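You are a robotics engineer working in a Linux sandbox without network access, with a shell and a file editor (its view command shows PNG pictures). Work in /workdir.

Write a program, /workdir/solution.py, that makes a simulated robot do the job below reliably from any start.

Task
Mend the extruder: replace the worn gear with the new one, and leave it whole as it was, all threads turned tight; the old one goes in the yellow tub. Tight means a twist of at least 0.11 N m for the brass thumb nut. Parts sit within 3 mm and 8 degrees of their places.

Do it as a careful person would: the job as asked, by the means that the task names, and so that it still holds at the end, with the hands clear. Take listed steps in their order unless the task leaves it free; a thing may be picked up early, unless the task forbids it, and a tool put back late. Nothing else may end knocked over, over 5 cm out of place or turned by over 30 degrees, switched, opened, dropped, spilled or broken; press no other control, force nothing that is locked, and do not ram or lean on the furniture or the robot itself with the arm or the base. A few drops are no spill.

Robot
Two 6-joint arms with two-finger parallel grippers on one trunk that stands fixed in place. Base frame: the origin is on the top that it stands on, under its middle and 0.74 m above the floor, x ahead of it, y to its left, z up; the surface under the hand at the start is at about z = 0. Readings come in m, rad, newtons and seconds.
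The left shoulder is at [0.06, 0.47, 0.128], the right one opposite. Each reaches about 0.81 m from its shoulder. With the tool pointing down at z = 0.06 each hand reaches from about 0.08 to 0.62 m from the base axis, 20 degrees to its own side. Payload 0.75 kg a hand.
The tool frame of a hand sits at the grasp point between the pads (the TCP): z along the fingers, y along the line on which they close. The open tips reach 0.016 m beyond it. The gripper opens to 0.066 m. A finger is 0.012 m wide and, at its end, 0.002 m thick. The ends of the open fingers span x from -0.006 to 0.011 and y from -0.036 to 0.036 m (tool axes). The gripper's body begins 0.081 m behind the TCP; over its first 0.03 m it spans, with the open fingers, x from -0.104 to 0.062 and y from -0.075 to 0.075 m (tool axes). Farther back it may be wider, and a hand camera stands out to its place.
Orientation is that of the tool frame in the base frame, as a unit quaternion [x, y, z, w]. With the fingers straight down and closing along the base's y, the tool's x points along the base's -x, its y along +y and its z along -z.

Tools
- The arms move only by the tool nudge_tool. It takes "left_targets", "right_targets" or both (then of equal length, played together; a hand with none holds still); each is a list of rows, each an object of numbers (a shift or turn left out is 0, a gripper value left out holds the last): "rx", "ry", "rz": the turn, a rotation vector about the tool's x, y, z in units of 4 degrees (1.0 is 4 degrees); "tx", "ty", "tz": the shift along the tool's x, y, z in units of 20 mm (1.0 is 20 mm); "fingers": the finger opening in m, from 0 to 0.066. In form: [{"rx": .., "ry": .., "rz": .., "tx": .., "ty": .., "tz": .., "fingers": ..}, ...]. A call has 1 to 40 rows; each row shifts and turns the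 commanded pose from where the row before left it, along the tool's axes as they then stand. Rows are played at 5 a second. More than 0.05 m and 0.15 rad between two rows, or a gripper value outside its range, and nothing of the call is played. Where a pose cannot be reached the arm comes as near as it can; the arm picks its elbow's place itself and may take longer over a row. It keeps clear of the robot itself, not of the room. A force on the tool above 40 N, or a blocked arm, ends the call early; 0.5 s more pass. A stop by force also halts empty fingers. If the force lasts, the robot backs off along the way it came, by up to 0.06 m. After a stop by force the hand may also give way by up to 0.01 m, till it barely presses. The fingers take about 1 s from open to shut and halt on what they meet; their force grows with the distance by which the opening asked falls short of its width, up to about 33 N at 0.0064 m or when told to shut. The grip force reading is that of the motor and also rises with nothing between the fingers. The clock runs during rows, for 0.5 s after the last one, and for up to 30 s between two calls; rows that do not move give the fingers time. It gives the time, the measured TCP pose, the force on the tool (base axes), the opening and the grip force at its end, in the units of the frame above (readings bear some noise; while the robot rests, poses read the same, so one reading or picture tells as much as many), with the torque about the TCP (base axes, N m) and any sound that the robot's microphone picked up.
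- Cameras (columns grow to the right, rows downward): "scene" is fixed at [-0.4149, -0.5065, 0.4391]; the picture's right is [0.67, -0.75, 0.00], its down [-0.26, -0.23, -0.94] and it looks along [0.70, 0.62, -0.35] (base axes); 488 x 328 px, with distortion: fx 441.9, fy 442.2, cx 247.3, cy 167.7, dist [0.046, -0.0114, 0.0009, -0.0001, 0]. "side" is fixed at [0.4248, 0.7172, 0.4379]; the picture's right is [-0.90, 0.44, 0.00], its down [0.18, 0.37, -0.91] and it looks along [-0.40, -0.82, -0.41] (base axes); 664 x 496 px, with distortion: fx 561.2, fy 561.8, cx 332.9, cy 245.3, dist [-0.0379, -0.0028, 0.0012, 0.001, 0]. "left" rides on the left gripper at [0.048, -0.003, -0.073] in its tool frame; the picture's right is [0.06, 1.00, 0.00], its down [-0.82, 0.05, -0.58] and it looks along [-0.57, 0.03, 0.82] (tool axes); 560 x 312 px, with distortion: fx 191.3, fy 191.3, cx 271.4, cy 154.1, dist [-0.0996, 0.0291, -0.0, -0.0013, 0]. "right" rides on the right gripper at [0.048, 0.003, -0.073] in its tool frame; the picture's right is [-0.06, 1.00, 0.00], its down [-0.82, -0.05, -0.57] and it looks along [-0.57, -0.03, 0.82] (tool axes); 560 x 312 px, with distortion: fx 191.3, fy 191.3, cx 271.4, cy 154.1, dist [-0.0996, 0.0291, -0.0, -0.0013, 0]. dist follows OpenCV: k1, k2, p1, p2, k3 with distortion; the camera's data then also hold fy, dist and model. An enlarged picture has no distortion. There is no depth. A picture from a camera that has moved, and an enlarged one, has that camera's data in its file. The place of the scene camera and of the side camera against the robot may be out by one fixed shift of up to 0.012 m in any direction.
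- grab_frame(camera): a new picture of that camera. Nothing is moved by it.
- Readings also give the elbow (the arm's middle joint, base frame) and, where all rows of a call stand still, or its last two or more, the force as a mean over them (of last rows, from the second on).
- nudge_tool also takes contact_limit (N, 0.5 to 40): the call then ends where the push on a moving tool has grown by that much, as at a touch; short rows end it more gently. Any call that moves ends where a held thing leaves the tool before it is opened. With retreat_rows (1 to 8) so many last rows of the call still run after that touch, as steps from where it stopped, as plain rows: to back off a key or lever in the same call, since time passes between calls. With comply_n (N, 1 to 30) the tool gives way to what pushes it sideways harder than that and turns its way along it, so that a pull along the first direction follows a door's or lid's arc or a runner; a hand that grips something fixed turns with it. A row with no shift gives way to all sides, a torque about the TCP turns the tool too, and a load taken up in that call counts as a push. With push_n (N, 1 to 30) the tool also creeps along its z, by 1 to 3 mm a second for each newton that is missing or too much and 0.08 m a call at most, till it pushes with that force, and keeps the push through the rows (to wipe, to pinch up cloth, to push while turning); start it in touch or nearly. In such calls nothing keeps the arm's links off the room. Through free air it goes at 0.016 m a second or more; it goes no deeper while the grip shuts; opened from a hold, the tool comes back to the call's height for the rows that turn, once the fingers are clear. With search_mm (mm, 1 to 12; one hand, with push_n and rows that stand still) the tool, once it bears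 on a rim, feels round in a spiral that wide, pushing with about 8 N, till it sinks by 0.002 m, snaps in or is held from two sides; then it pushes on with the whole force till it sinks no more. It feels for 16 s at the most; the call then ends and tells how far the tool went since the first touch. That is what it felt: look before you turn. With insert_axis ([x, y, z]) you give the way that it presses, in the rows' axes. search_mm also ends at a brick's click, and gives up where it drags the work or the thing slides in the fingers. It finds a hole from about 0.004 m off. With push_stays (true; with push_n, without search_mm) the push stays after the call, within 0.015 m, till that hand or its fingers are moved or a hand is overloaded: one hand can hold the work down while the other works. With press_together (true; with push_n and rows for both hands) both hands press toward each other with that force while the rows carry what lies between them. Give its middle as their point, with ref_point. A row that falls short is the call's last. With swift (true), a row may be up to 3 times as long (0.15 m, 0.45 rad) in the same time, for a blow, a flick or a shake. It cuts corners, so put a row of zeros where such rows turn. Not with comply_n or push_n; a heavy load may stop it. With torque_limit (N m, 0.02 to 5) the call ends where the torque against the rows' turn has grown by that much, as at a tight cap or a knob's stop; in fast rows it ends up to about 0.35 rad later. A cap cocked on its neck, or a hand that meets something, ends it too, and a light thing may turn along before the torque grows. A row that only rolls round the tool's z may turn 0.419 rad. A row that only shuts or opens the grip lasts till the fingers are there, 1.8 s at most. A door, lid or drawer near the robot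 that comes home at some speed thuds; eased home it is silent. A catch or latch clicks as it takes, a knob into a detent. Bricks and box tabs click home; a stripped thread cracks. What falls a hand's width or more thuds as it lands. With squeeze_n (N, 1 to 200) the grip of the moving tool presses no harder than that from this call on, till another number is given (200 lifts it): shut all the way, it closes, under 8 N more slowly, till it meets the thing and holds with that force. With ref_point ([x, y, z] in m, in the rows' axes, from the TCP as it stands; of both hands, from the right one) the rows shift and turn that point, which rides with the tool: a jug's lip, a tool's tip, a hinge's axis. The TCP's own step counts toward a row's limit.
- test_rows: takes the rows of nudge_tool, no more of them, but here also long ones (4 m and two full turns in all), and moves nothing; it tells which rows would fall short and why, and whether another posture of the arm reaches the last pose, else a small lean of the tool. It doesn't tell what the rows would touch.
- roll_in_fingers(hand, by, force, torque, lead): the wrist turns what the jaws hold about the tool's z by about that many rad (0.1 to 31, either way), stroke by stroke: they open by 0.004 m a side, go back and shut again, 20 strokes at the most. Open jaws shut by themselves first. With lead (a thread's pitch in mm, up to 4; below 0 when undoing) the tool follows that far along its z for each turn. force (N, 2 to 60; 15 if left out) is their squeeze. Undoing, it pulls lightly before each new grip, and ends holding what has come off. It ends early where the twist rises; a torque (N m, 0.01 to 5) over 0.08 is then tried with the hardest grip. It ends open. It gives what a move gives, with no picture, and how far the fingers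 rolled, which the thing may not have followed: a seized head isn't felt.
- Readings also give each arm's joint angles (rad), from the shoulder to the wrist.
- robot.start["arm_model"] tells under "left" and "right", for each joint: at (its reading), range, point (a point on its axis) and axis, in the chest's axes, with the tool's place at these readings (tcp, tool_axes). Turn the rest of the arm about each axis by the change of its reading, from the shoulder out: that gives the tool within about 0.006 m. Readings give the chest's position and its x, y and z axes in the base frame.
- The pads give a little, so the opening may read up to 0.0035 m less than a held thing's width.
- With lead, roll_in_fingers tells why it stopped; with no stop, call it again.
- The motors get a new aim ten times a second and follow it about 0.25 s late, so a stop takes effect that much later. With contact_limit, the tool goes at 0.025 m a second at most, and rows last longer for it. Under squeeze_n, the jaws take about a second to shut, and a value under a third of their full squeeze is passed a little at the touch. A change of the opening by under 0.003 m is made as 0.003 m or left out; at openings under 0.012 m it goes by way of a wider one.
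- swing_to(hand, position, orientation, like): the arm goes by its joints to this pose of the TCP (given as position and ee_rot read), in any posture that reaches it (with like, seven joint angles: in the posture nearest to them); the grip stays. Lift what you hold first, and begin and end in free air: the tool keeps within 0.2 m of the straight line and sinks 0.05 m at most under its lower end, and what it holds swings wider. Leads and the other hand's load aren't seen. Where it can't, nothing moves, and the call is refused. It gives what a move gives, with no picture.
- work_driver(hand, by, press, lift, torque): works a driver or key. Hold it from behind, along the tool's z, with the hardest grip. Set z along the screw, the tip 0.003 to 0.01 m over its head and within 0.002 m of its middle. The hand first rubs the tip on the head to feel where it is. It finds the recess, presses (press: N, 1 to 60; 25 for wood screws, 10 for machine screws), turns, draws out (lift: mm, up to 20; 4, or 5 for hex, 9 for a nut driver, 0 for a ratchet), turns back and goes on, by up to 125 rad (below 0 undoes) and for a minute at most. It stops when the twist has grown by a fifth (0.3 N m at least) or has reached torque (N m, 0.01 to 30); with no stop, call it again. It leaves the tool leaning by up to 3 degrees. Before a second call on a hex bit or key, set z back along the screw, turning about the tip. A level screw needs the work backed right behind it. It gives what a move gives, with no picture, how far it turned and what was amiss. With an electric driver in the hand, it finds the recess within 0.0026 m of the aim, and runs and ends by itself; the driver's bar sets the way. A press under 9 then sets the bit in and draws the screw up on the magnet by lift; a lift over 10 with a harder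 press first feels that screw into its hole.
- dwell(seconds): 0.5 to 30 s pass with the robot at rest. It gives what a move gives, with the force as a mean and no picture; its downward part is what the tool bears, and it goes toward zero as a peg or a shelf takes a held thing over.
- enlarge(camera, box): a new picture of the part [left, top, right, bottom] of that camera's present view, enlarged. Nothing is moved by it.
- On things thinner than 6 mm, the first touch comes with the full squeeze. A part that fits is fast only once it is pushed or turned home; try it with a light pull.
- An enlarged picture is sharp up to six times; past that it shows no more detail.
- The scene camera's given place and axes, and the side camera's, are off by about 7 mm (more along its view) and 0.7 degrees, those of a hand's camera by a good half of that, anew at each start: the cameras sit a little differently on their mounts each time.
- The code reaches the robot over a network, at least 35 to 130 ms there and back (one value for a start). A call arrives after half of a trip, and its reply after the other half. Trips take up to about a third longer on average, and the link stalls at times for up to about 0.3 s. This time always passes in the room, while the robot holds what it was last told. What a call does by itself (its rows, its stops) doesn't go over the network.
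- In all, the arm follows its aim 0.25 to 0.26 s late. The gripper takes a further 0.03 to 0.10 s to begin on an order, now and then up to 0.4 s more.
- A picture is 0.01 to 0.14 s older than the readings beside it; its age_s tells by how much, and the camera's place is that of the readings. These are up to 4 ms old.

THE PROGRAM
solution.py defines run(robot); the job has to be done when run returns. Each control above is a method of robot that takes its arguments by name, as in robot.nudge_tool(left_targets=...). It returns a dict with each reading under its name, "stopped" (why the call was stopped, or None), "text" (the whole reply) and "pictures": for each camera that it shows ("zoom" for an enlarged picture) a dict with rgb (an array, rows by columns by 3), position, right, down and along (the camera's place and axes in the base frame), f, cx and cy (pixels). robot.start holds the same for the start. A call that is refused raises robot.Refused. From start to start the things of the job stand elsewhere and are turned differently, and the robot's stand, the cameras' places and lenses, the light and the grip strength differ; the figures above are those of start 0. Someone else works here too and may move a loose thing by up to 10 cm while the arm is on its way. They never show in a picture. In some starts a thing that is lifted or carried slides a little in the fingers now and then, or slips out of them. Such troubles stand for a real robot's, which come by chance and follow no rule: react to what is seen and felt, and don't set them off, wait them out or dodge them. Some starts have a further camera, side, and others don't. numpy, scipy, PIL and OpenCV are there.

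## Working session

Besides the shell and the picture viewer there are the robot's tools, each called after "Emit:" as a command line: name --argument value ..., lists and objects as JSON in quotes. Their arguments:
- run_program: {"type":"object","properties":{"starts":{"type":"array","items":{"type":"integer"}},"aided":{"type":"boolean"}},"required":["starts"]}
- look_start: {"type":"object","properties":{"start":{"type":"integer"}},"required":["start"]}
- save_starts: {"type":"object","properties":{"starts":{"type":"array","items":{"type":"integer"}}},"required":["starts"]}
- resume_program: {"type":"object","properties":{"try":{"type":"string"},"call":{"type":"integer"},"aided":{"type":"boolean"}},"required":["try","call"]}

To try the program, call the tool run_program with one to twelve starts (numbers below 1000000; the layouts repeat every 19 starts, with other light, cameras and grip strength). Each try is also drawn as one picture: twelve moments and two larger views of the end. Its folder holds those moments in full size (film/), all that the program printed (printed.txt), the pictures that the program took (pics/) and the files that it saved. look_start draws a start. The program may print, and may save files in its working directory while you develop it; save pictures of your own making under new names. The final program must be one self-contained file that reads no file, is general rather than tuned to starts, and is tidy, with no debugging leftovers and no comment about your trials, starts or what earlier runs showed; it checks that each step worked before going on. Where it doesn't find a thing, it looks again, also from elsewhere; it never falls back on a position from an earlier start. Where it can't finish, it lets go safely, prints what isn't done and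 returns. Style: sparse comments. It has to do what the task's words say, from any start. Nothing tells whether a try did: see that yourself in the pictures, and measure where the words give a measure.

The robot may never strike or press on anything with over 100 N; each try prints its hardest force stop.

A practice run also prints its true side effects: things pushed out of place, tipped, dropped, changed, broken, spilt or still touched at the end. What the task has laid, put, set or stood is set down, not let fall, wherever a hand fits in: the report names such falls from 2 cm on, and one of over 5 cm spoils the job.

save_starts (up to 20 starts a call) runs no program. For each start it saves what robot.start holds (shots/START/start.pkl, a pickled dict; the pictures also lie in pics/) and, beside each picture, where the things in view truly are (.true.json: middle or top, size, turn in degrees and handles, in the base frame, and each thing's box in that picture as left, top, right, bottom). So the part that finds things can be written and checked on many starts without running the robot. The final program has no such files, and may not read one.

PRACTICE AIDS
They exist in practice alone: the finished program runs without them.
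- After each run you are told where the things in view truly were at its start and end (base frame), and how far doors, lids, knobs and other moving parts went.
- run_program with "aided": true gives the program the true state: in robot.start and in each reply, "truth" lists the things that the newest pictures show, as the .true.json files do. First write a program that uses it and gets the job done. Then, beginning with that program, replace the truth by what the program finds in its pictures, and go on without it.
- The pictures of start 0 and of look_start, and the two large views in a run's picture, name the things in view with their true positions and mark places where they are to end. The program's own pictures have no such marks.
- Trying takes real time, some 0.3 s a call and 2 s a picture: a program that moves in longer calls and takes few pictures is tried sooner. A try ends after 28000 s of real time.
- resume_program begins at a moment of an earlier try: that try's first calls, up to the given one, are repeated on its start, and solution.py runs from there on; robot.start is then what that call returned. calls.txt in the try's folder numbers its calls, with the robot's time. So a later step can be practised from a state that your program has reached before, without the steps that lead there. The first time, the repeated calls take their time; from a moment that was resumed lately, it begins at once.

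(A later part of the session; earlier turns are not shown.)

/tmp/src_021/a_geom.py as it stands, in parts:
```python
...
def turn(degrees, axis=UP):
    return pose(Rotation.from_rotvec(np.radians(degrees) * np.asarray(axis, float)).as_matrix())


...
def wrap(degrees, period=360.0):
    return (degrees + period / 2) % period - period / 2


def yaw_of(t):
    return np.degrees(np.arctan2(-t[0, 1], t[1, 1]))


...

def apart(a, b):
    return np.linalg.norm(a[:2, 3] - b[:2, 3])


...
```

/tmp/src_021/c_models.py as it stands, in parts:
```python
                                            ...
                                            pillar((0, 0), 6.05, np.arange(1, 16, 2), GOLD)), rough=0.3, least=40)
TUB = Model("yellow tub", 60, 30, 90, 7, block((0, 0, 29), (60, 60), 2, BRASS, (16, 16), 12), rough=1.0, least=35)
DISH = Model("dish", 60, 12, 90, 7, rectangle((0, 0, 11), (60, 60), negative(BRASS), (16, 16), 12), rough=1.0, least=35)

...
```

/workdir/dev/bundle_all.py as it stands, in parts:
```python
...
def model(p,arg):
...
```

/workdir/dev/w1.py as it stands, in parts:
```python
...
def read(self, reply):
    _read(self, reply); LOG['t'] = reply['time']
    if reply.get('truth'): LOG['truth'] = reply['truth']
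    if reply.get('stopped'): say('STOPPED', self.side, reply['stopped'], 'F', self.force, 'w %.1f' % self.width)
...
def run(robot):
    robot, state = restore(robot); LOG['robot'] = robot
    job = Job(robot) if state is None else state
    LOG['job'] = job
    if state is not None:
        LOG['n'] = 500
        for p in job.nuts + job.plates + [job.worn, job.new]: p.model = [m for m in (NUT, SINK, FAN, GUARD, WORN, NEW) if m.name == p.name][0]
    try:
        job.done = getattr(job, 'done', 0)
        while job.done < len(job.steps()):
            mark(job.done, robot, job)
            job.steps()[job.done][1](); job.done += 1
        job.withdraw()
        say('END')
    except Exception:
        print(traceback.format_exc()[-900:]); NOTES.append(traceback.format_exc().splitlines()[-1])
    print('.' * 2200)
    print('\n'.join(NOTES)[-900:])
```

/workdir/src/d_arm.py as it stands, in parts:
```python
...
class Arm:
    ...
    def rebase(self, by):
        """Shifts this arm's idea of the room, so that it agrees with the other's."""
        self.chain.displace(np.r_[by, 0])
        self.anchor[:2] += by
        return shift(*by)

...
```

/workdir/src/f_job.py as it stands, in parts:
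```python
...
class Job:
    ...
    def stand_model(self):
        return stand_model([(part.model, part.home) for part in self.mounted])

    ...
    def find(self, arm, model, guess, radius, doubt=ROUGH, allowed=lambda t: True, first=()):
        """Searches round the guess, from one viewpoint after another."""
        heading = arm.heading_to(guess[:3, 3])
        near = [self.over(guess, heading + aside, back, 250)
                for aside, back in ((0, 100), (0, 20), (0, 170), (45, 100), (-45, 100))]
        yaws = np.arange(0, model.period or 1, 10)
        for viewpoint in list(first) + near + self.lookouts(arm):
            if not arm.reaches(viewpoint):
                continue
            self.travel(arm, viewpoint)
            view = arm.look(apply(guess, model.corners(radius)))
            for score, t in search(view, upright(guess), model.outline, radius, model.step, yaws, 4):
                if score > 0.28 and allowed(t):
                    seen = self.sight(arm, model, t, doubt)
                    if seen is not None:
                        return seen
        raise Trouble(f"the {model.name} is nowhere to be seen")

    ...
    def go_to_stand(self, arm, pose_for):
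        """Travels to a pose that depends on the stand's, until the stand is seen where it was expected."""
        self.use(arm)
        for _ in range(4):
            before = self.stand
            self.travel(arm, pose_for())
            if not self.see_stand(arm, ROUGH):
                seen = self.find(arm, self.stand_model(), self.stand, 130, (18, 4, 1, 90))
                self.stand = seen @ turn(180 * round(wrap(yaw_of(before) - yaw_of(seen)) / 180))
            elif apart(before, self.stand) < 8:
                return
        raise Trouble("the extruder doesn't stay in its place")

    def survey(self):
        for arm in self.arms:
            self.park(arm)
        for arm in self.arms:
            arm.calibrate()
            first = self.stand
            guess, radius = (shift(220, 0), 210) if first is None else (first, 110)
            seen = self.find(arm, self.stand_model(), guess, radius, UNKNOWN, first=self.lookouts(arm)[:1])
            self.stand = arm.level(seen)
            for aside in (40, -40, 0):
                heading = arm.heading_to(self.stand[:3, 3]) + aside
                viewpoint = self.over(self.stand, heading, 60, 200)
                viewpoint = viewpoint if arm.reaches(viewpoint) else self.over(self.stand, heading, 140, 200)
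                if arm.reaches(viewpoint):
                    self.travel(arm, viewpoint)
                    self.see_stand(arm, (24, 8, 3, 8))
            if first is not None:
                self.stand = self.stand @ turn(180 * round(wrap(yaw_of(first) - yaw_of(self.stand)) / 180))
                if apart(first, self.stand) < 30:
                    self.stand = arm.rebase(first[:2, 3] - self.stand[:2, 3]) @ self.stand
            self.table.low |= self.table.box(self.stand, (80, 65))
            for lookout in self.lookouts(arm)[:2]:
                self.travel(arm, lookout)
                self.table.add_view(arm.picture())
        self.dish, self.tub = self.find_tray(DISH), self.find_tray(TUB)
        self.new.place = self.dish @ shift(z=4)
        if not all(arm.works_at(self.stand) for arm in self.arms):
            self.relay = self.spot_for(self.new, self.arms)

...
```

View /workdir/runs/022_start41/film.png

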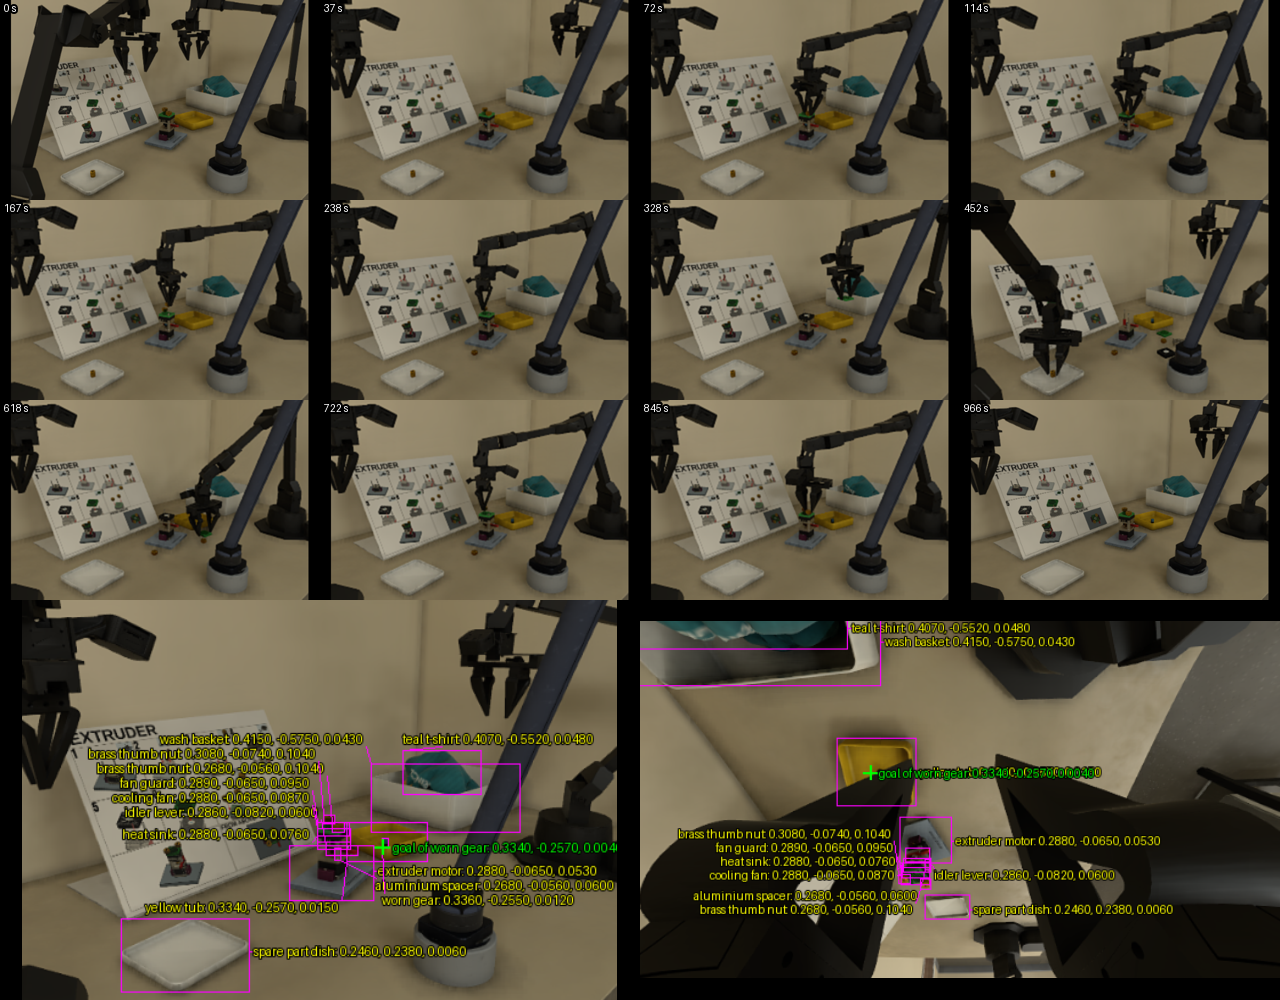

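```bash
cd /workdir && python3 - <<'E'
def sub(p,old,new):
    s=open(p).read(); assert s.count(old)==1,(p,old,s.count(old)); open(p,'w').write(s.replace(old,new))
p='src/f_job.py'
sub('src/c_models.py','BRASS, (16, 16), 12), rough=1.0, least=35)\nDISH','BRASS, (24, 24), 12), rough=1.0, least=35)\nDISH')
sub(p,'''                    if seen is not None:
                        return seen
        raise''','''                    if seen is not None:
                        return seen @ turn(yaw_of(guess) - yaw_of(seen) - wrap(yaw_of(guess) - yaw_of(seen), model.period or 1))
        raise''')
sub(p,'''                seen = self.find(arm, self.stand_model(), self.stand, 130, (18, 4, 1, 90))
                self.stand = seen @ turn(180 * round(wrap(yaw_of(before) - yaw_of(seen)) / 180))
''','''                self.stand = self.find(arm, self.stand_model(), self.stand, 130, (18, 4, 1, 90))
''')
sub(p,'''            if first is not None:
                self.stand = self.stand @ turn(180 * round(wrap(yaw_of(first) - yaw_of(self.stand)) / 180))
                if apart(first, self.stand) < 30:
                    self.stand = arm.rebase(first[:2, 3] - self.stand[:2, 3]) @ self.stand
''','''            if first is not None and apart(first, self.stand) < 30:
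                self.stand = arm.rebase(first[:2, 3] - self.stand[:2, 3]) @ self.stand
''')
sub(p,'''seen @ turn(yaw_of(guess) - yaw_of(seen) - wrap(yaw_of(guess) - yaw_of(seen), model.period or 1))''','''nearest_turn(seen, yaw_of(guess), model.period)''')
sub('src/a_geom.py','''def apart(a, b):''','''def nearest_turn(t, yaw, period):
    """Of the poses that look alike, one every period, the one nearest to that yaw."""
    off = yaw - yaw_of(t)
    return t @ turn(off - wrap(off, period) if period else off)


def apart(a, b):''')
sub('dev/w1.py',"print('.' * 2200)","print(' ' * 2200)")
E
dev/mk.sh dev/w1.py
```

```text
(no output)
```

Emit:
run_program --starts '[55,56,57,58,59,60,61,62,63,64,65,66]' --aided true

```text
start 55: the program ran to its end; ended at 912 s after 733 calls; force stops 0; side effects: none; picture: runs/023_start55/film.png
truly, at the start (base frame, m): extruder motor middle [0.236, -0.04, 0.053], turned -111.0 degrees; idler lever middle [0.223, -0.052, 0.06], turned -111.0 degrees; aluminium spacer middle [0.227, -0.02, 0.06], turned -111.0 degrees; heat sink middle [0.236, -0.04, 0.076], turned -111.0 degrees; cooling fan middle [0.236, -0.04, 0.087], turned -111.0 degrees; fan guard middle [0.236, -0.04, 0.095], turned -111.0 degrees; new gear middle [0.14, 0.269, 0.012], turned -122.0 degrees; brass thumb nut middle [0.227, -0.02, 0.104], turned -111.0 degrees; brass thumb nut middle [0.245, -0.06, 0.104], turned -111.0 degrees; worn gear middle [0.236, -0.04, 0.06], turned -111.0 degrees; yellow tub top [0.175, -0.246, 0.004], turned -65.0 degrees; extruder leaflet middle [0.42, -0.02, 0.133], turned -91.0 degrees; yellow tub middle [0.175, -0.246, 0.015], turned -65.0 degrees; spare part dish middle [0.14, 0.269, 0.006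], turned -122.0 degrees; teal t-shirt middle [0.307, -0.552, 0.048], its own corners (two of the hem, then the upper outer ends) [[0.213, -0.561, 0.007], [0.317, -0.534, 0.006], [0.226, -0.682, 0.016], [0.238, -0.493, 0.005]], the middle of its top edge [0.417, -0.585, 0.009], 12% lying open
truly, at the end (base frame, m): extruder motor middle [0.236, -0.042, 0.053], turned -112.0 degrees; idler lever middle [0.224, -0.053, 0.06], turned -112.0 degrees; aluminium spacer middle [0.228, -0.021, 0.06], turned -112.0 degrees; heat sink middle [0.236, -0.042, 0.076], turned -112.0 degrees; cooling fan middle [0.237, -0.042, 0.087], turned -112.0 degrees; fan guard middle [0.237, -0.042, 0.095], turned -112.0 degrees; new gear middle [0.236, -0.042, 0.06], turned -131.0 degrees; brass thumb nut middle [0.245, -0.062, 0.104], turned -122.0 degrees; brass thumb nut middle [0.052, -0.039, 0.01], turned 153.0 degrees; worn gear middle [0.175, -0.242, 0.012], turned -149.0 degrees; yellow tub top [0.175, -0.246, 0.004], turned -65.0 degrees; extruder leaflet middle [0.42, -0.02, 0.133], turned -91.0 degrees; spare part dish middle [0.14, 0.269, 0.006], turned -122.0 degrees; yellow tub middle [0.175, -0.246, 0.015], turned -65.0 degrees
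                                                                                                                                                                                                                                                                                                                                                                                                                                                                                                                                                                                                                                                                                                                                                                                                                                                                                                                                                                                                                                                                                                                                                                                                                                                                                                                                                                                                                                                                                                                                                                                                                                                                                                                                                                                                                                                                                                                                                                                                                                                                                                                                                                        
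 646 c461 DROP thumb nut from (247.1 -57.6 105.7 y-125.5 t1.2) stand (236.2 -35.7 1.1 y69.4 t0.8)
 666 c497   TRUE extruder motor [0.236, -0.04, 0.053] -110.0 tilt 0
 666 c497   TRUE brass thumb nut [0.178, 0.056, 0.007] -61.0 tilt 0
 666 c497   TRUE brass thumb nut [0.052, -0.039, 0.01] 153.0 tilt 90
 666 c497   found (177.7 61.1 -1.3 y-125.5 t0.0) False
<run_path>.Trouble: the thumb nut can't be picked up

start 56: the program ran to its end; ended at 858 s after 597 calls; force stops 0; side effects: none; picture: runs/023_start56/film.png
truly, at the start (base frame, m): extruder motor middle [0.198, 0.048, 0.053], turned -60.0 degrees; idler lever middle [0.2, 0.031, 0.06], turned -60.0 degrees; aluminium spacer middle [0.177, 0.054, 0.06], turned -60.0 degrees; heat sink middle [0.198, 0.048, 0.076], turned -60.0 degrees; cooling fan middle [0.198, 0.048, 0.087], turned -60.0 degrees; fan guard middle [0.198, 0.048, 0.095], turned -60.0 degrees; new gear middle [0.206, 0.286, 0.012], turned -58.0 degrees; brass thumb nut middle [0.177, 0.054, 0.104], turned -60.0 degrees; brass thumb nut middle [0.22, 0.042, 0.104], turned -60.0 degrees; worn gear middle [0.198, 0.048, 0.06], turned -60.0 degrees; yellow tub top [0.185, -0.241, 0.004], turned -82.0 degrees; extruder leaflet middle [0.41, 0.0, 0.133], turned -92.0 degrees; spare part dish middle [0.206, 0.286, 0.006], turned -58.0 degrees; yellow tub middle [0.185, -0.241, 0.015], turned -82.0 degrees
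truly, at the end (base frame, m): extruder motor middle [0.198, 0.049, 0.053], turned -60.0 degrees; idler lever middle [0.199, 0.032, 0.06], turned -60.0 degrees; aluminium spacer middle [0.177, 0.054, 0.06], turned -60.0 degrees; heat sink middle [0.198, 0.048, 0.076], turned -61.0 degrees; cooling fan middle [0.198, 0.049, 0.087], turned -60.0 degrees; fan guard middle [0.198, 0.049, 0.095], turned -60.0 degrees; new gear middle [0.198, 0.049, 0.06], turned -34.0 degrees; brass thumb nut middle [0.177, 0.054, 0.104], turned -118.0 degrees; brass thumb nut middle [0.219, 0.043, 0.104], turned -127.0 degrees; worn gear middle [0.189, -0.235, 0.012], turned -154.0 degrees; yellow tub top [0.186, -0.239, 0.004], turned -83.0 degrees; spare part dish middle [0.206, 0.286, 0.006], turned -58.0 degrees; teal t-shirt middle [0.307, -0.552, 0.048], its own corners (two of the hem, then the upper outer ends) [[0.213, -0.561, 0.007], [0.318, -0.533, 0.006], [0.227, -0.681, 0.016], [0.238, -0.493, 0.005]], the middle of its top edge [0.418, -0.585, 0.009], 12% lying open; yellow tub middle [0.186, -0.239, 0.015], turned -83.0 degrees; wash basket middle [0.315, -0.575, 0.043], turned -90.0 degrees
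592  is_home L thumb nut
 852 c593   p140 extruder ok sh 0.93 n 215 (206.3 49.9 -0.2 y-59.4 t0.2) d [ 0.61 -0.83 -0.27 -0.38 -0.38  0.22]
 852 c594   p141 thumb nut ok sh 0.99 n 95 (227.9 44.2 97.3 y-59.4 t0.2) d [ 0.28 -0.18 -0.5  -0.01 -0.01 -0.  ]
 852 c594   -> True
 858 c597 END
                                                                                                                                                                                                                                                                                                                                                                                                                                                                                                                                                                                                                                                                                                                                                                                                                                                                                                                                                                                                                                                                                                                                                                                                                                                                                                                                                                                                                                                                                                                                                                                                                                                                                                                                                                                                                                                                                                                                                                                                                                                                                                                                                                                                   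                                                                                     
 858 c597 END

start 57: the program ran to its end; ended at 804 s after 575 calls; force stops 0; side effects: none; picture: runs/023_start57/film.png
truly, at the start (base frame, m): extruder motor middle [0.184, -0.008, 0.053], turned -44.0 degrees; idler lever middle [0.19, -0.024, 0.06], turned -44.0 degrees; aluminium spacer middle [0.162, -0.008, 0.06], turned -44.0 degrees; heat sink middle [0.184, -0.008, 0.076], turned -44.0 degrees; cooling fan middle [0.184, -0.008, 0.087], turned -44.0 degrees; fan guard middle [0.184, -0.008, 0.095], turned -44.0 degrees; new gear middle [0.281, 0.289, 0.012], turned -87.0 degrees; brass thumb nut middle [0.162, -0.008, 0.104], turned -44.0 degrees; brass thumb nut middle [0.206, -0.007, 0.104], turned -44.0 degrees; worn gear middle [0.184, -0.008, 0.06], turned -44.0 degrees; yellow tub top [0.196, -0.211, 0.004], turned -97.0 degrees; extruder leaflet middle [0.424, -0.04, 0.133], turned -96.0 degrees; spare part dish middle [0.281, 0.289, 0.006], turned -87.0 degrees; yellow tub middle [0.196, -0.211, 0.015], turned -97.0 degrees
truly, at the end (base frame, m): extruder motor middle [0.184, -0.008, 0.053], turned -44.0 degrees; idler lever middle [0.19, -0.023, 0.06], turned -44.0 degrees; aluminium spacer middle [0.162, -0.008, 0.06], turned -44.0 degrees; heat sink middle [0.185, -0.008, 0.076], turned -44.0 degrees; cooling fan middle [0.185, -0.007, 0.087], turned -44.0 degrees; fan guard middle [0.184, -0.007, 0.095], turned -44.0 degrees; new gear middle [0.184, -0.007, 0.06], turned -59.0 degrees; brass thumb nut middle [0.162, -0.008, 0.104], turned -48.0 degrees; brass thumb nut middle [0.206, -0.007, 0.104], turned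 -44.0 degrees; worn gear middle [0.196, -0.206, 0.012], turned -150.0 degrees; yellow tub top [0.196, -0.211, 0.004], turned -97.0 degrees; spare part dish middle [0.281, 0.289, 0.006], turned -87.0 degrees; teal t-shirt middle [0.357, -0.502, 0.048], its own corners (two of the hem, then the upper outer ends) [[0.263, -0.511, 0.007], [0.368, -0.483, 0.006], [0.277, -0.631, 0.016], [0.288, -0.443, 0.005]], the middle of its top edge [0.468, -0.535, 0.009], 12% lying open; yellow tub middle [0.196, -0.211, 0.015], turned -97.0 degrees; wash basket middle [0.365, -0.525, 0.043], turned -90.0 degrees
c570  is_home R thumb nut
 798 c571   p135 extruder ok sh 0.88 n 265 (195.3 -0.3 0.0 y-45.1 t0.3) d [ 0.8   0.65 -0.24  0.43 -0.24  0.07]
 798 c572   p136 thumb nut ok sh 0.99 n 95 (217.2 -0.3 97.5 y-45.1 t0.3) d [ 0.25  0.37 -0.58 -0.   -0.01 -0.  ]
 798 c572   -> True
 804 c575 END
                                                                                                                                                                                                                                                                                                                                                                                                                                                                                                                                                                                                                                                                                                                                                                                                                                                                                                                                                                                                                                                                                                                                                                                                                                                                                                                                                                                                                                                                                                                                                                     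                                                                                                                                                                                                                                                                                                                                                                                                                                                                                                                                                                                                                                                                                                                   
 804 c575 END

start 58: the program ran to its end; ended at 931 s after 636 calls; force stops 0; side effects: none; picture: runs/023_start58/film.png
truly, at the start (base frame, m): extruder motor middle [0.153, -0.081, 0.053], turned -45.0 degrees; idler lever middle [0.159, -0.097, 0.06], turned -45.0 degrees; aluminium spacer middle [0.131, -0.081, 0.06], turned -45.0 degrees; heat sink middle [0.153, -0.081, 0.076], turned -45.0 degrees; cooling fan middle [0.153, -0.081, 0.087], turned -45.0 degrees; fan guard middle [0.153, -0.081, 0.095], turned -45.0 degrees; new gear middle [0.348, 0.274, 0.012], turned -91.0 degrees; brass thumb nut middle [0.131, -0.081, 0.104], turned -45.0 degrees; brass thumb nut middle [0.175, -0.081, 0.104], turned -45.0 degrees; worn gear middle [0.153, -0.081, 0.06], turned -45.0 degrees; yellow tub top [0.313, -0.285, 0.004], turned -99.0 degrees; yellow tub middle [0.313, -0.285, 0.015], turned -99.0 degrees; spare part dish middle [0.348, 0.274, 0.006], turned -91.0 degrees; extruder leaflet middle [0.585, -0.052, 0.133], turned -93.0 degrees
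truly, at the end (base frame, m): extruder motor middle [0.153, -0.081, 0.053], turned -45.0 degrees; idler lever middle [0.159, -0.097, 0.06], turned -45.0 degrees; aluminium spacer middle [0.131, -0.081, 0.06], turned -45.0 degrees; heat sink middle [0.153, -0.082, 0.076], turned -45.0 degrees; cooling fan middle [0.153, -0.081, 0.087], turned -45.0 degrees; fan guard middle [0.153, -0.081, 0.095], turned -45.0 degrees; new gear middle [0.153, -0.081, 0.06], turned -69.0 degrees; brass thumb nut middle [0.131, -0.081, 0.104], turned -62.0 degrees; brass thumb nut middle [0.175, -0.081, 0.104], turned -68.0 degrees; worn gear middle [0.315, -0.282, 0.012], turned -176.0 degrees; yellow tub top [0.313, -0.285, 0.004], turned -99.0 degrees; yellow tub middle [0.313, -0.285, 0.015], turned -99.0 degrees; spare part dish middle [0.348, 0.274, 0.006], turned -91.0 degrees; teal t-shirt middle [0.507, -0.552, 0.048], its own corners (two of the hem, then the upper outer ends) [[0.413, -0.561, 0.007], [0.517, -0.534, 0.006], [0.426, -0.682, 0.016], [0.438, -0.493, 0.005]], the middle of its top edge [0.617, -0.585, 0.009], 12% lying open; wash basket middle [0.515, -0.575, 0.043], turned -90.0 degrees
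31  is_home R thumb nut
 925 c632   p150 extruder ok sh 0.83 n 253 (152.4 -83.0 0.0 y-45.6 t0.6) d [ 0.79  0.78  0.01  0.56 -0.37  0.45]
 925 c633   p151 thumb nut ok sh 0.93 n 89 (174.4 -83.3 96.8 y-45.6 t0.6) d [ 0.56  0.85 -1.43  0.   -0.03  0.  ]
 925 c633   -> True
 931 c636 END
                                                                                                                                                                                                                                                                                                                                                                                                                                                                                                                                                                                                                                                                                                                                                                                                                                                                                                                                                                                                                                                                                                                                                                                                                                                                                                                                                                                                                                                                                                                                                                                                                                                                                                                                                                                                                                                                                                                                                                                                                                                                                                                                                                                                   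                                                                                     
 931 c636 END

start 59: the program ran to its end; ended at 812 s after 595 calls; force stops 0; side effects: none; picture: runs/023_start59/film.png
truly, at the start (base frame, m): extruder motor middle [0.245, -0.084, 0.053], turned -124.0 degrees; idler lever middle [0.23, -0.093, 0.06], turned -124.0 degrees; aluminium spacer middle [0.24, -0.063, 0.06], turned -124.0 degrees; heat sink middle [0.245, -0.084, 0.076], turned -124.0 degrees; cooling fan middle [0.245, -0.084, 0.087], turned -124.0 degrees; fan guard middle [0.245, -0.084, 0.095], turned -124.0 degrees; new gear middle [0.241, 0.195, 0.012], turned -128.0 degrees; brass thumb nut middle [0.24, -0.063, 0.104], turned -124.0 degrees; brass thumb nut middle [0.249, -0.106, 0.104], turned -124.0 degrees; worn gear middle [0.245, -0.084, 0.06], turned -124.0 degrees; yellow tub top [0.238, -0.277, 0.004], turned -107.0 degrees; extruder leaflet middle [0.453, -0.076, 0.133], turned -90.0 degrees; yellow tub middle [0.238, -0.277, 0.015], turned -107.0 degrees; spare part dish middle [0.241, 0.195, 0.006], turned -128.0 degrees; teal t-shirt middle [0.357, -0.602, 0.048], its own corners (two of the hem, then the upper outer ends) [[0.263, -0.611, 0.007], [0.368, -0.583, 0.006], [0.277, -0.731, 0.016], [0.288, -0.543, 0.005]], the middle of its top edge [0.468, -0.635, 0.009], 12% lying open; wash basket middle [0.365, -0.625, 0.043], turned -90.0 degrees
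truly, at the end (base frame, m): extruder motor middle [0.245, -0.084, 0.053], turned -124.0 degrees; idler lever middle [0.23, -0.093, 0.06], turned -124.0 degrees; aluminium spacer middle [0.241, -0.063, 0.06], turned -124.0 degrees; heat sink middle [0.245, -0.084, 0.076], turned -124.0 degrees; cooling fan middle [0.245, -0.084, 0.087], turned -124.0 degrees; fan guard middle [0.245, -0.084, 0.095], turned -124.0 degrees; new gear middle [0.245, -0.084, 0.06], turned 18.0 degrees; brass thumb nut middle [0.24, -0.063, 0.104], turned 172.0 degrees; brass thumb nut middle [0.249, -0.106, 0.104], turned 174.0 degrees; worn gear middle [0.239, -0.275, 0.012], turned -166.0 degrees; yellow tub top [0.239, -0.276, 0.004], turned -107.0 degrees; yellow tub middle [0.239, -0.276, 0.015], turned -107.0 degrees; spare part dish middle [0.241, 0.195, 0.006], turned -128.0 degrees; teal t-shirt middle [0.357, -0.602, 0.048], its own corners (two of the hem, then the upper outer ends) [[0.263, -0.611, 0.007], [0.368, -0.583, 0.006], [0.277, -0.731, 0.016], [0.288, -0.543, 0.005]], the middle of its top edge [0.468, -0.635, 0.009], 12% lying open; wash basket middle [0.365, -0.625, 0.043], turned -90.0 degrees; extruder leaflet middle [0.453, -0.076, 0.133], turned -90.0 degrees
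590  is_home R thumb nut
 807 c591   p141 extruder ok sh 0.95 n 239 (240.9 -87.5 -0.2 y56.0 t0.3) d [ 0.71 -0.17 -0.88 -0.27 -0.79 -0.49]
 807 c592   p142 thumb nut ok sh 0.94 n 90 (236.3 -66.1 96.9 y56.0 t0.3) d [-0.2  -0.23 -0.92  0.02 -0.06 -0.  ]
 807 c592   -> True
 812 c595 END
                                                                                                                                                                                                                                                                                                                                                                                                                                                                                                                                                                                                                                                                                                                                                                                                                                                                                                                                                                                                                                                                                                                                                                                                                                                                                                                                                                                                                                                                                                                                                                                                                                                                                                                                                                                                                                                                                                                                                                                                                                                                                                                                                                                                   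                                                                                     
 812 c595 END

start 60: the program ran to its end; ended at 552 s after 365 calls; force stops 0; side effects: none; picture: runs/023_start60/film.png
truly, at the start (base frame, m): extruder motor middle [0.287, -0.065, 0.053], turned -71.0 degrees; idler lever middle [0.285, -0.082, 0.06], turned -71.0 degrees; aluminium spacer middle [0.268, -0.055, 0.06], turned -71.0 degrees; heat sink middle [0.287, -0.065, 0.076], turned -71.0 degrees; cooling fan middle [0.287, -0.065, 0.087], turned -71.0 degrees; fan guard middle [0.287, -0.065, 0.095], turned -71.0 degrees; new gear middle [0.247, 0.238, 0.012], turned -81.0 degrees; brass thumb nut middle [0.268, -0.055, 0.104], turned -71.0 degrees; brass thumb nut middle [0.307, -0.075, 0.104], turned -71.0 degrees; worn gear middle [0.287, -0.065, 0.06], turned -71.0 degrees; yellow tub top [0.334, -0.258, 0.004], turned -96.0 degrees; extruder leaflet middle [0.506, 0.057, 0.133], turned -84.0 degrees; yellow tub middle [0.334, -0.258, 0.015], turned -96.0 degrees; spare part dish middle [0.247, 0.238, 0.006], turned -81.0 degrees; teal t-shirt middle [0.407, -0.552, 0.048], its own corners (two of the hem, then the upper outer ends) [[0.313, -0.561, 0.007], [0.417, -0.534, 0.006], [0.326, -0.682, 0.016], [0.338, -0.493, 0.005]], the middle of its top edge [0.517, -0.585, 0.009], 12% lying open; wash basket middle [0.415, -0.575, 0.043], turned -90.0 degrees
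truly, at the end (base frame, m): extruder motor middle [0.287, -0.065, 0.053], turned -71.0 degrees; idler lever middle [0.285, -0.082, 0.06], turned -71.0 degrees; aluminium spacer middle [0.268, -0.055, 0.06], turned -71.0 degrees; heat sink middle [0.288, -0.065, 0.076], turned -71.0 degrees; cooling fan middle [0.182, 0.11, 0.005], turned -161.0 degrees; fan guard middle [0.232, -0.202, 0.003], turned 176.0 degrees; new gear middle [0.287, -0.065, 0.06], turned -69.0 degrees; brass thumb nut middle [0.188, -0.143, 0.007], turned -23.0 degrees; brass thumb nut middle [0.218, 0.023, 0.007], turned -15.0 degrees; worn gear middle [0.337, -0.255, 0.012], turned -175.0 degrees; yellow tub top [0.334, -0.257, 0.004], turned -96.0 degrees; spare part dish middle [0.247, 0.238, 0.006], turned -81.0 degrees; yellow tub middle [0.334, -0.257, 0.015], turned -96.0 degrees; extruder leaflet middle [0.506, 0.057, 0.133], turned -84.0 degrees
          ~~~~~~~~~~~~~~~^^^^^^^^^^^^^^^^^^^
  File "solution.py", line 568, in joints_for
    raise Trouble(f"the {self.side} hand can't reach {target[:3, 3].round()}")
<run_path>.Trouble: the right hand can't reach [178.  83. 168.]

                                                                                                                                                                                                                                                                                                                                                                                                                                                                                                                                                                                                                                                                                                                                                                                                                                                                                                                                                                                                                                                                                                                                                                                                                                                                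                                                                                                                                                                                                                                                                                                                                                                                                                                                                                                                                                                                                                                                                                                                                                                                                                                                                                                                                                                                                                        
<run_path>.Trouble: the right hand can't reach [178.  83. 168.]

start 61: the program ran to its end; ended at 901 s after 655 calls; force stops 0; side effects: none; picture: runs/023_start61/film.png
truly, at the start (base frame, m): extruder motor middle [0.214, -0.04, 0.053], turned -102.0 degrees; idler lever middle [0.203, -0.053, 0.06], turned -102.0 degrees; aluminium spacer middle [0.202, -0.021, 0.06], turned -102.0 degrees; heat sink middle [0.214, -0.04, 0.076], turned -102.0 degrees; cooling fan middle [0.214, -0.04, 0.087], turned -102.0 degrees; fan guard middle [0.214, -0.04, 0.095], turned -102.0 degrees; new gear middle [0.289, 0.274, 0.012], turned -80.0 degrees; brass thumb nut middle [0.202, -0.021, 0.104], turned -102.0 degrees; brass thumb nut middle [0.226, -0.058, 0.104], turned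 -102.0 degrees; worn gear middle [0.214, -0.04, 0.06], turned -102.0 degrees; yellow tub top [0.245, -0.247, 0.004], turned -95.0 degrees; extruder leaflet middle [0.49, -0.031, 0.133], turned -88.0 degrees; spare part dish middle [0.289, 0.274, 0.006], turned -80.0 degrees; yellow tub middle [0.245, -0.247, 0.015], turned -95.0 degrees
truly, at the end (base frame, m): extruder motor middle [0.215, -0.041, 0.053], turned -103.0 degrees; idler lever middle [0.204, -0.054, 0.06], turned -103.0 degrees; aluminium spacer middle [0.204, -0.022, 0.06], turned -103.0 degrees; heat sink middle [0.216, -0.041, 0.076], turned -103.0 degrees; cooling fan middle [0.215, -0.041, 0.087], turned -103.0 degrees; fan guard middle [0.215, -0.041, 0.095], turned -103.0 degrees; new gear middle [0.215, -0.041, 0.06], turned -109.0 degrees; brass thumb nut middle [0.203, -0.022, 0.104], turned -163.0 degrees; brass thumb nut middle [0.226, -0.06, 0.104], turned -144.0 degrees; worn gear middle [0.246, -0.245, 0.012], turned -163.0 degrees; yellow tub top [0.246, -0.246, 0.004], turned -95.0 degrees; yellow tub middle [0.246, -0.246, 0.015], turned -95.0 degrees; spare part dish middle [0.289, 0.274, 0.006], turned -80.0 degrees; teal t-shirt middle [0.407, -0.552, 0.048], its own corners (two of the hem, then the upper outer ends) [[0.313, -0.56, 0.007], [0.418, -0.533, 0.006], [0.327, -0.681, 0.016], [0.338, -0.493, 0.005]], the middle of its top edge [0.518, -0.585, 0.009], 12% lying open; wash basket middle [0.415, -0.575, 0.043], turned -90.0 degrees
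c650  is_home R thumb nut
 896 c651   p136 extruder ok sh 0.91 n 209 (208.6 -44.4 0.3 y77.3 t0.5) d [ 0.39 -1.05 -0.1  -0.66 -0.52 -0.81]
 896 c652   p137 thumb nut ok sh 0.99 n 95 (196.2 -25.8 97.3 y77.3 t0.5) d [-0.09 -0.18 -0.9  -0.   -0.03  0.  ]
 896 c652   -> True
 902 c655 END
                                                                                                                                                                                                                                                                                                                                                                                                                                                                                                                                                                                                                                                                                                                                                                                                                                                                                                                                                                                                                                                                                                                                                                                                                                                                                                                                                                                                                                                                                                                                                                                                                                                                                                                                                                                                                                                                                                                                                                                                                                                                                                                                                                                                   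                                                                                     
 902 c655 END

start 62: the program ran to its end; ended at 827 s after 604 calls; force stops 0; side effects: none; picture: runs/023_start62/film.png
truly, at the start (base frame, m): extruder motor middle [0.25, -0.054, 0.053], turned -102.0 degrees; idler lever middle [0.239, -0.067, 0.06], turned -102.0 degrees; aluminium spacer middle [0.238, -0.035, 0.06], turned -102.0 degrees; heat sink middle [0.25, -0.054, 0.076], turned -102.0 degrees; cooling fan middle [0.25, -0.054, 0.087], turned -102.0 degrees; fan guard middle [0.25, -0.054, 0.095], turned -102.0 degrees; new gear middle [0.128, 0.19, 0.012], turned -123.0 degrees; brass thumb nut middle [0.238, -0.035, 0.104], turned -102.0 degrees; brass thumb nut middle [0.262, -0.072, 0.104], turned -102.0 degrees; worn gear middle [0.25, -0.054, 0.06], turned -102.0 degrees; extruder leaflet middle [0.43, 0.005, 0.133], turned -90.0 degrees; yellow tub middle [0.225, -0.266, 0.015], turned -111.0 degrees; spare part dish middle [0.128, 0.19, 0.006], turned -123.0 degrees; teal t-shirt middle [0.307, -0.552, 0.048], its own corners (two of the hem, then the upper outer ends) [[0.213, -0.561, 0.007], [0.318, -0.533, 0.006], [0.227, -0.681, 0.016], [0.238, -0.493, 0.005]], the middle of its top edge [0.418, -0.585, 0.009], 12% lying open; wash basket middle [0.315, -0.575, 0.043], turned -90.0 degrees
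truly, at the end (base frame, m): extruder motor middle [0.25, -0.056, 0.053], turned -103.0 degrees; idler lever middle [0.24, -0.069, 0.06], turned -103.0 degrees; aluminium spacer middle [0.239, -0.037, 0.06], turned -103.0 degrees; heat sink middle [0.25, -0.056, 0.076], turned -104.0 degrees; cooling fan middle [0.25, -0.056, 0.087], turned -104.0 degrees; fan guard middle [0.251, -0.055, 0.095], turned -103.0 degrees; new gear middle [0.25, -0.055, 0.06], turned -115.0 degrees; brass thumb nut middle [0.239, -0.037, 0.104], turned -154.0 degrees; brass thumb nut middle [0.262, -0.074, 0.104], turned -159.0 degrees; worn gear middle [0.225, -0.263, 0.012], turned -165.0 degrees; yellow tub top [0.225, -0.265, 0.004], turned -111.0 degrees; yellow tub middle [0.225, -0.265, 0.015], turned -111.0 degrees; teal t-shirt middle [0.307, -0.552, 0.048], its own corners (two of the hem, then the upper outer ends) [[0.213, -0.561, 0.007], [0.318, -0.533, 0.006], [0.227, -0.681, 0.016], [0.238, -0.493, 0.005]], the middle of its top edge [0.418, -0.585, 0.009], 12% lying open; wash basket middle [0.315, -0.575, 0.043], turned -90.0 degrees; spare part dish middle [0.128, 0.19, 0.006], turned -123.0 degrees
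599  is_home R thumb nut
 821 c600   p141 extruder ok sh 0.89 n 205 (246.4 -58.5 -0.1 y77.2 t0.5) d [ 0.89 -1.51 -0.41 -0.69 -0.52 -0.13]
 821 c601   p142 thumb nut ok sh 0.94 n 90 (234.1 -39.9 97.2 y77.2 t0.5) d [-0.39 -0.25 -0.55  0.01 -0.05 -0.  ]
 821 c601   -> True
 827 c604 END
                                                                                                                                                                                                                                                                                                                                                                                                                                                                                                                                                                                                                                                                                                                                                                                                                                                                                                                                                                                                                                                                                                                                                                                                                                                                                                                                                                                                                                                                                                                                                                                                                                                                                                                                                                                                                                                                                                                                                                                                                                                                                                                                                                                                   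                                                                                     
 827 c604 END

start 63: the program ran to its end; ended at 660 s after 478 calls; force stops 0; side effects: ex fan is still touched; picture: runs/023_start63/film.png
truly, at the start (base frame, m): extruder motor middle [0.211, 0.017, 0.053], turned -101.0 degrees; idler lever middle [0.2, 0.004, 0.06], turned -101.0 degrees; aluminium spacer middle [0.199, 0.036, 0.06], turned -101.0 degrees; heat sink middle [0.211, 0.017, 0.076], turned -101.0 degrees; cooling fan middle [0.211, 0.017, 0.087], turned -101.0 degrees; fan guard middle [0.211, 0.017, 0.095], turned -101.0 degrees; new gear middle [0.162, 0.193, 0.012], turned -73.0 degrees; brass thumb nut middle [0.199, 0.036, 0.104], turned -101.0 degrees; brass thumb nut middle [0.223, -0.001, 0.104], turned -101.0 degrees; worn gear middle [0.211, 0.017, 0.06], turned -101.0 degrees; yellow tub top [0.203, -0.288, 0.004], turned -64.0 degrees; extruder leaflet middle [0.446, -0.059, 0.133], turned -96.0 degrees; spare part dish middle [0.162, 0.193, 0.006], turned -73.0 degrees; yellow tub middle [0.203, -0.288, 0.015], turned -64.0 degrees; teal t-shirt middle [0.357, -0.552, 0.048], its own corners (two of the hem, then the upper outer ends) [[0.263, -0.561, 0.007], [0.367, -0.534, 0.006], [0.276, -0.682, 0.016], [0.288, -0.493, 0.005]], the middle of its top edge [0.467, -0.585, 0.009], 12% lying open
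truly, at the end (base frame, m): extruder motor middle [0.211, 0.017, 0.053], turned -101.0 degrees; idler lever middle [0.2, 0.004, 0.06], turned -101.0 degrees; aluminium spacer middle [0.199, 0.036, 0.06], turned -101.0 degrees; heat sink middle [0.211, 0.018, 0.076], turned -101.0 degrees; cooling fan middle [0.212, 0.023, 0.112], turned -101.0 degrees; fan guard middle [0.284, 0.23, 0.003], turned -107.0 degrees; new gear middle [0.211, 0.017, 0.06], turned -72.0 degrees; brass thumb nut middle [0.284, 0.172, 0.007], turned -158.0 degrees; brass thumb nut middle [0.123, -0.072, 0.007], turned -70.0 degrees; worn gear middle [0.204, -0.283, 0.012], turned -162.0 degrees; yellow tub top [0.204, -0.287, 0.004], turned -64.0 degrees; spare part dish middle [0.162, 0.193, 0.006], turned -73.0 degrees; extruder leaflet middle [0.446, -0.059, 0.133], turned -96.0 degrees; yellow tub middle [0.204, -0.287, 0.015], turned -64.0 degrees; teal t-shirt middle [0.357, -0.552, 0.048], its own corners (two of the hem, then the upper outer ends) [[0.263, -0.561, 0.007], [0.367, -0.534, 0.006], [0.276, -0.682, 0.016], [0.288, -0.493, 0.005]], the middle of its top edge [0.467, -0.585, 0.009], 12% lying open; wash basket middle [0.365, -0.575, 0.043], turned -90.0 degrees
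                                                                                                                                                                                                                                                                                                                                                                                                                                                                                                                                                                                                                                                                                                                                                                                                                                                                                                                                                                                                                                                                                                                                                                                                                                                                                                                                                                                                                                                                                                                                                                                                                                                                                                                                                                                                                                                                                                                                                                                                                                                                                                                                                                                                                                                                   
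 476 c299 DROP heat sink from (109.8 279.9 36.0 y107.0 t0.0) stand (204.2 11.8 0.7 y77.9 t0.3)
 481 c304   TRUE extruder motor [0.211, 0.018, 0.053] -101.0 tilt 0
 481 c304   TRUE heat sink [0.12, 0.287, 0.006] -69.0 tilt 0
 481 c304   found (116.5 285.0 2.9 y110.8 t0.0) False
<run_path>.Trouble: the fan doesn't go on

start 64: the program ran to its end; ended at 969 s after 720 calls; force stops 0; side effects: none; picture: runs/023_start64/film.png
truly, at the start (base frame, m): extruder motor middle [0.206, 0.009, 0.053], turned -80.0 degrees; idler lever middle [0.201, -0.008, 0.06], turned -80.0 degrees; aluminium spacer middle [0.188, 0.022, 0.06], turned -80.0 degrees; heat sink middle [0.206, 0.009, 0.076], turned -80.0 degrees; cooling fan middle [0.206, 0.009, 0.087], turned -80.0 degrees; fan guard middle [0.206, 0.009, 0.095], turned -80.0 degrees; new gear middle [0.219, 0.229, 0.012], turned -123.0 degrees; brass thumb nut middle [0.188, 0.022, 0.104], turned -80.0 degrees; brass thumb nut middle [0.224, -0.003, 0.104], turned -80.0 degrees; worn gear middle [0.206, 0.009, 0.06], turned -80.0 degrees; yellow tub top [0.24, -0.193, 0.004], turned -87.0 degrees; spare part dish middle [0.219, 0.229, 0.006], turned -123.0 degrees; extruder leaflet middle [0.5, -0.042, 0.133], turned -87.0 degrees; yellow tub middle [0.24, -0.193, 0.015], turned -87.0 degrees
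truly, at the end (base frame, m): extruder motor middle [0.206, 0.009, 0.053], turned -80.0 degrees; idler lever middle [0.201, -0.007, 0.06], turned -80.0 degrees; aluminium spacer middle [0.188, 0.022, 0.06], turned -80.0 degrees; heat sink middle [0.206, 0.009, 0.076], turned -80.0 degrees; cooling fan middle [0.206, 0.009, 0.087], turned -80.0 degrees; fan guard middle [0.206, 0.009, 0.095], turned -80.0 degrees; new gear middle [0.206, 0.009, 0.06], turned -116.0 degrees; brass thumb nut middle [0.188, 0.022, 0.104], turned -173.0 degrees; brass thumb nut middle [0.224, -0.003, 0.104], turned -160.0 degrees; worn gear middle [0.241, -0.19, 0.012], turned -158.0 degrees; yellow tub top [0.241, -0.192, 0.004], turned -87.0 degrees; spare part dish middle [0.219, 0.229, 0.006], turned -123.0 degrees; teal t-shirt middle [0.407, -0.502, 0.048], its own corners (two of the hem, then the upper outer ends) [[0.313, -0.511, 0.007], [0.417, -0.484, 0.006], [0.326, -0.632, 0.016], [0.338, -0.443, 0.005]], the middle of its top edge [0.517, -0.535, 0.009], 12% lying open; yellow tub middle [0.241, -0.192, 0.015], turned -87.0 degrees; wash basket middle [0.415, -0.525, 0.043], turned -90.0 degrees
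c715  is_home L thumb nut
 964 c716   p144 extruder ok sh 0.94 n 205 (220.5 13.4 -0.1 y-78.7 t0.3) d [ 1.   -0.77 -0.54 -0.45 -0.56  0.24]
 964 c717   p145 thumb nut ok sh 1.00 n 96 (239.2 1.3 97.3 y-78.7 t0.3) d [-0.26 -0.13 -0.5   0.   -0.03  0.  ]
 964 c717   -> True
 970 c720 END
                                                                                                                                                                                                                                                                                                                                                                                                                                                                                                                                                                                                                                                                                                                                                                                                                                                                                                                                                                                                                                                                                                                                                                                                                                                                                                                                                                                                                                                                                                                                                                                                                                                                                                                                                                                                                                                                                                                                                                                                                                                                                                                                                                                                   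                                                                                     
 970 c720 END

start 65: the program ran to its end; ended at 296 s after 184 calls; force stops 0; side effects: ex fan is still touched; picture: runs/023_start65/film.png
truly, at the start (base frame, m): extruder motor middle [0.142, -0.092, 0.053], turned -136.0 degrees; idler lever middle [0.125, -0.097, 0.06], turned -136.0 degrees; aluminium spacer middle [0.142, -0.07, 0.06], turned -136.0 degrees; heat sink middle [0.142, -0.092, 0.076], turned -136.0 degrees; cooling fan middle [0.142, -0.092, 0.087], turned -136.0 degrees; fan guard middle [0.142, -0.092, 0.095], turned -136.0 degrees; new gear middle [0.123, 0.233, 0.012], turned -98.0 degrees; brass thumb nut middle [0.142, -0.07, 0.104], turned -136.0 degrees; brass thumb nut middle [0.141, -0.114, 0.104], turned -136.0 degrees; yellow tub top [0.14, -0.29, 0.004], turned -68.0 degrees; teal t-shirt middle [0.307, -0.602, 0.048], its own corners (two of the hem, then the upper outer ends) [[0.213, -0.611, 0.007], [0.318, -0.583, 0.006], [0.227, -0.732, 0.016], [0.238, -0.543, 0.005]], the middle of its top edge [0.418, -0.635, 0.009], 12% lying open; wash basket middle [0.315, -0.625, 0.043], turned -90.0 degrees; extruder leaflet middle [0.391, -0.142, 0.133], turned -100.0 degrees; yellow tub middle [0.14, -0.29, 0.015], turned -68.0 degrees
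truly, at the end (base frame, m): extruder motor middle [0.142, -0.092, 0.053], turned -136.0 degrees; idler lever middle [0.125, -0.097, 0.06], turned -136.0 degrees; aluminium spacer middle [0.142, -0.07, 0.06], turned -136.0 degrees; heat sink middle [0.141, -0.092, 0.076], turned -136.0 degrees; cooling fan middle [0.142, -0.092, 0.115], turned -136.0 degrees; fan guard middle [0.011, -0.27, 0.003], turned -137.0 degrees; new gear middle [0.123, 0.233, 0.012], turned -98.0 degrees; brass thumb nut middle [0.114, 0.074, 0.007], turned 155.0 degrees; brass thumb nut middle [0.071, -0.211, 0.007], turned -112.0 degrees; yellow tub top [0.14, -0.29, 0.004], turned -68.0 degrees; yellow tub middle [0.14, -0.29, 0.015], turned -68.0 degrees; extruder leaflet middle [0.391, -0.142, 0.133], turned -100.0 degrees; spare part dish middle [0.123, 0.233, 0.006], turned -98.0 degrees
                ~~~~~~~~~~~~~^^^^^^^^^^^^^
  File "solution.py", line 1349, in g
    r = f(self, *a, **k)
  File "solution.py", line 979, in spot_for
    raise Trouble(f"no free place for the {part.name}")
<run_path>.Trouble: no free place for the fan

                                                                                                                                                                                                                                                                                                                                                                                                                                                                                                                                                                                                                                                                                                                                                                                                                                                                                                                                                                                                                                                                                                                                                                                                                                                                                                          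                                                                                                                                                                                                                                                                                                                                                                                                                                                                                                                                                                                                                                                                                                                                                                                                                                                                                                                                                                              
<run_path>.Trouble: no free place for the fan

start 66: the program ran to its end; ended at 891 s after 620 calls; force stops 0; side effects: none; picture: runs/023_start66/film.png
truly, at the start (base frame, m): extruder motor middle [0.195, 0.066, 0.053], turned -123.0 degrees; idler lever middle [0.18, 0.057, 0.06], turned -123.0 degrees; aluminium spacer middle [0.19, 0.087, 0.06], turned -123.0 degrees; heat sink middle [0.195, 0.066, 0.076], turned -123.0 degrees; cooling fan middle [0.195, 0.066, 0.087], turned -123.0 degrees; fan guard middle [0.195, 0.066, 0.095], turned -123.0 degrees; new gear middle [0.188, 0.273, 0.012], turned -79.0 degrees; brass thumb nut middle [0.19, 0.087, 0.104], turned -123.0 degrees; brass thumb nut middle [0.2, 0.044, 0.104], turned -123.0 degrees; worn gear middle [0.195, 0.066, 0.06], turned -123.0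 degrees; extruder leaflet middle [0.392, 0.04, 0.133], turned -89.0 degrees; spare part dish middle [0.188, 0.273, 0.006], turned -79.0 degrees; yellow tub middle [0.178, -0.26, 0.015], turned -103.0 degrees
truly, at the end (base frame, m): extruder motor middle [0.195, 0.065, 0.053], turned -123.0 degrees; idler lever middle [0.18, 0.057, 0.06], turned -123.0 degrees; aluminium spacer middle [0.19, 0.087, 0.06], turned -123.0 degrees; heat sink middle [0.196, 0.065, 0.076], turned -123.0 degrees; cooling fan middle [0.196, 0.066, 0.087], turned -123.0 degrees; fan guard middle [0.195, 0.066, 0.095], turned -122.0 degrees; new gear middle [0.195, 0.065, 0.06], turned -112.0 degrees; brass thumb nut middle [0.191, 0.087, 0.104], turned 116.0 degrees; brass thumb nut middle [0.2, 0.044, 0.104], turned 127.0 degrees; worn gear middle [0.177, -0.256, 0.012], turned -150.0 degrees; yellow tub top [0.178, -0.259, 0.004], turned -103.0 degrees; teal t-shirt middle [0.307, -0.552, 0.048], its own corners (two of the hem, then the upper outer ends) [[0.213, -0.561, 0.007], [0.317, -0.534, 0.006], [0.226, -0.682, 0.016], [0.238, -0.493, 0.005]], the middle of its top edge [0.417, -0.585, 0.009], 12% lying open; yellow tub middle [0.178, -0.259, 0.015], turned -103.0 degrees; spare part dish middle [0.188, 0.273, 0.006], turned -79.0 degrees; wash basket middle [0.315, -0.575, 0.043], turned -90.0 degrees; extruder leaflet middle [0.392, 0.04, 0.133], turned -89.0 degrees
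6 c615  is_home L thumb nut
 886 c616   p140 extruder ok sh 0.94 n 248 (196.1 65.0 0.6 y57.6 t0.6) d [-0.69 -0.22  0.6  -0.29  0.59 -0.03]
 886 c617   p141 thumb nut ok sh 0.90 n 86 (191.4 86.8 97.9 y57.6 t0.6) d [-0.63 -0.1  -0.56  0.03 -0.01  0.  ]
 886 c617   -> True
 891 c620 END
                                                                                                                                                                                                                                                                                                                                                                                                                                                                                                                                                                                                                                                                                                                                                                                                                                                                                                                                                                                                                                                                                                                                                                                                                                                                                                                                                                                                                                                                                                                                                                                                                                                                                                                                                                                                                                                                                                                                                                                                                                                                                                                                                                                                   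                                                                                     
 891 c620 END
```

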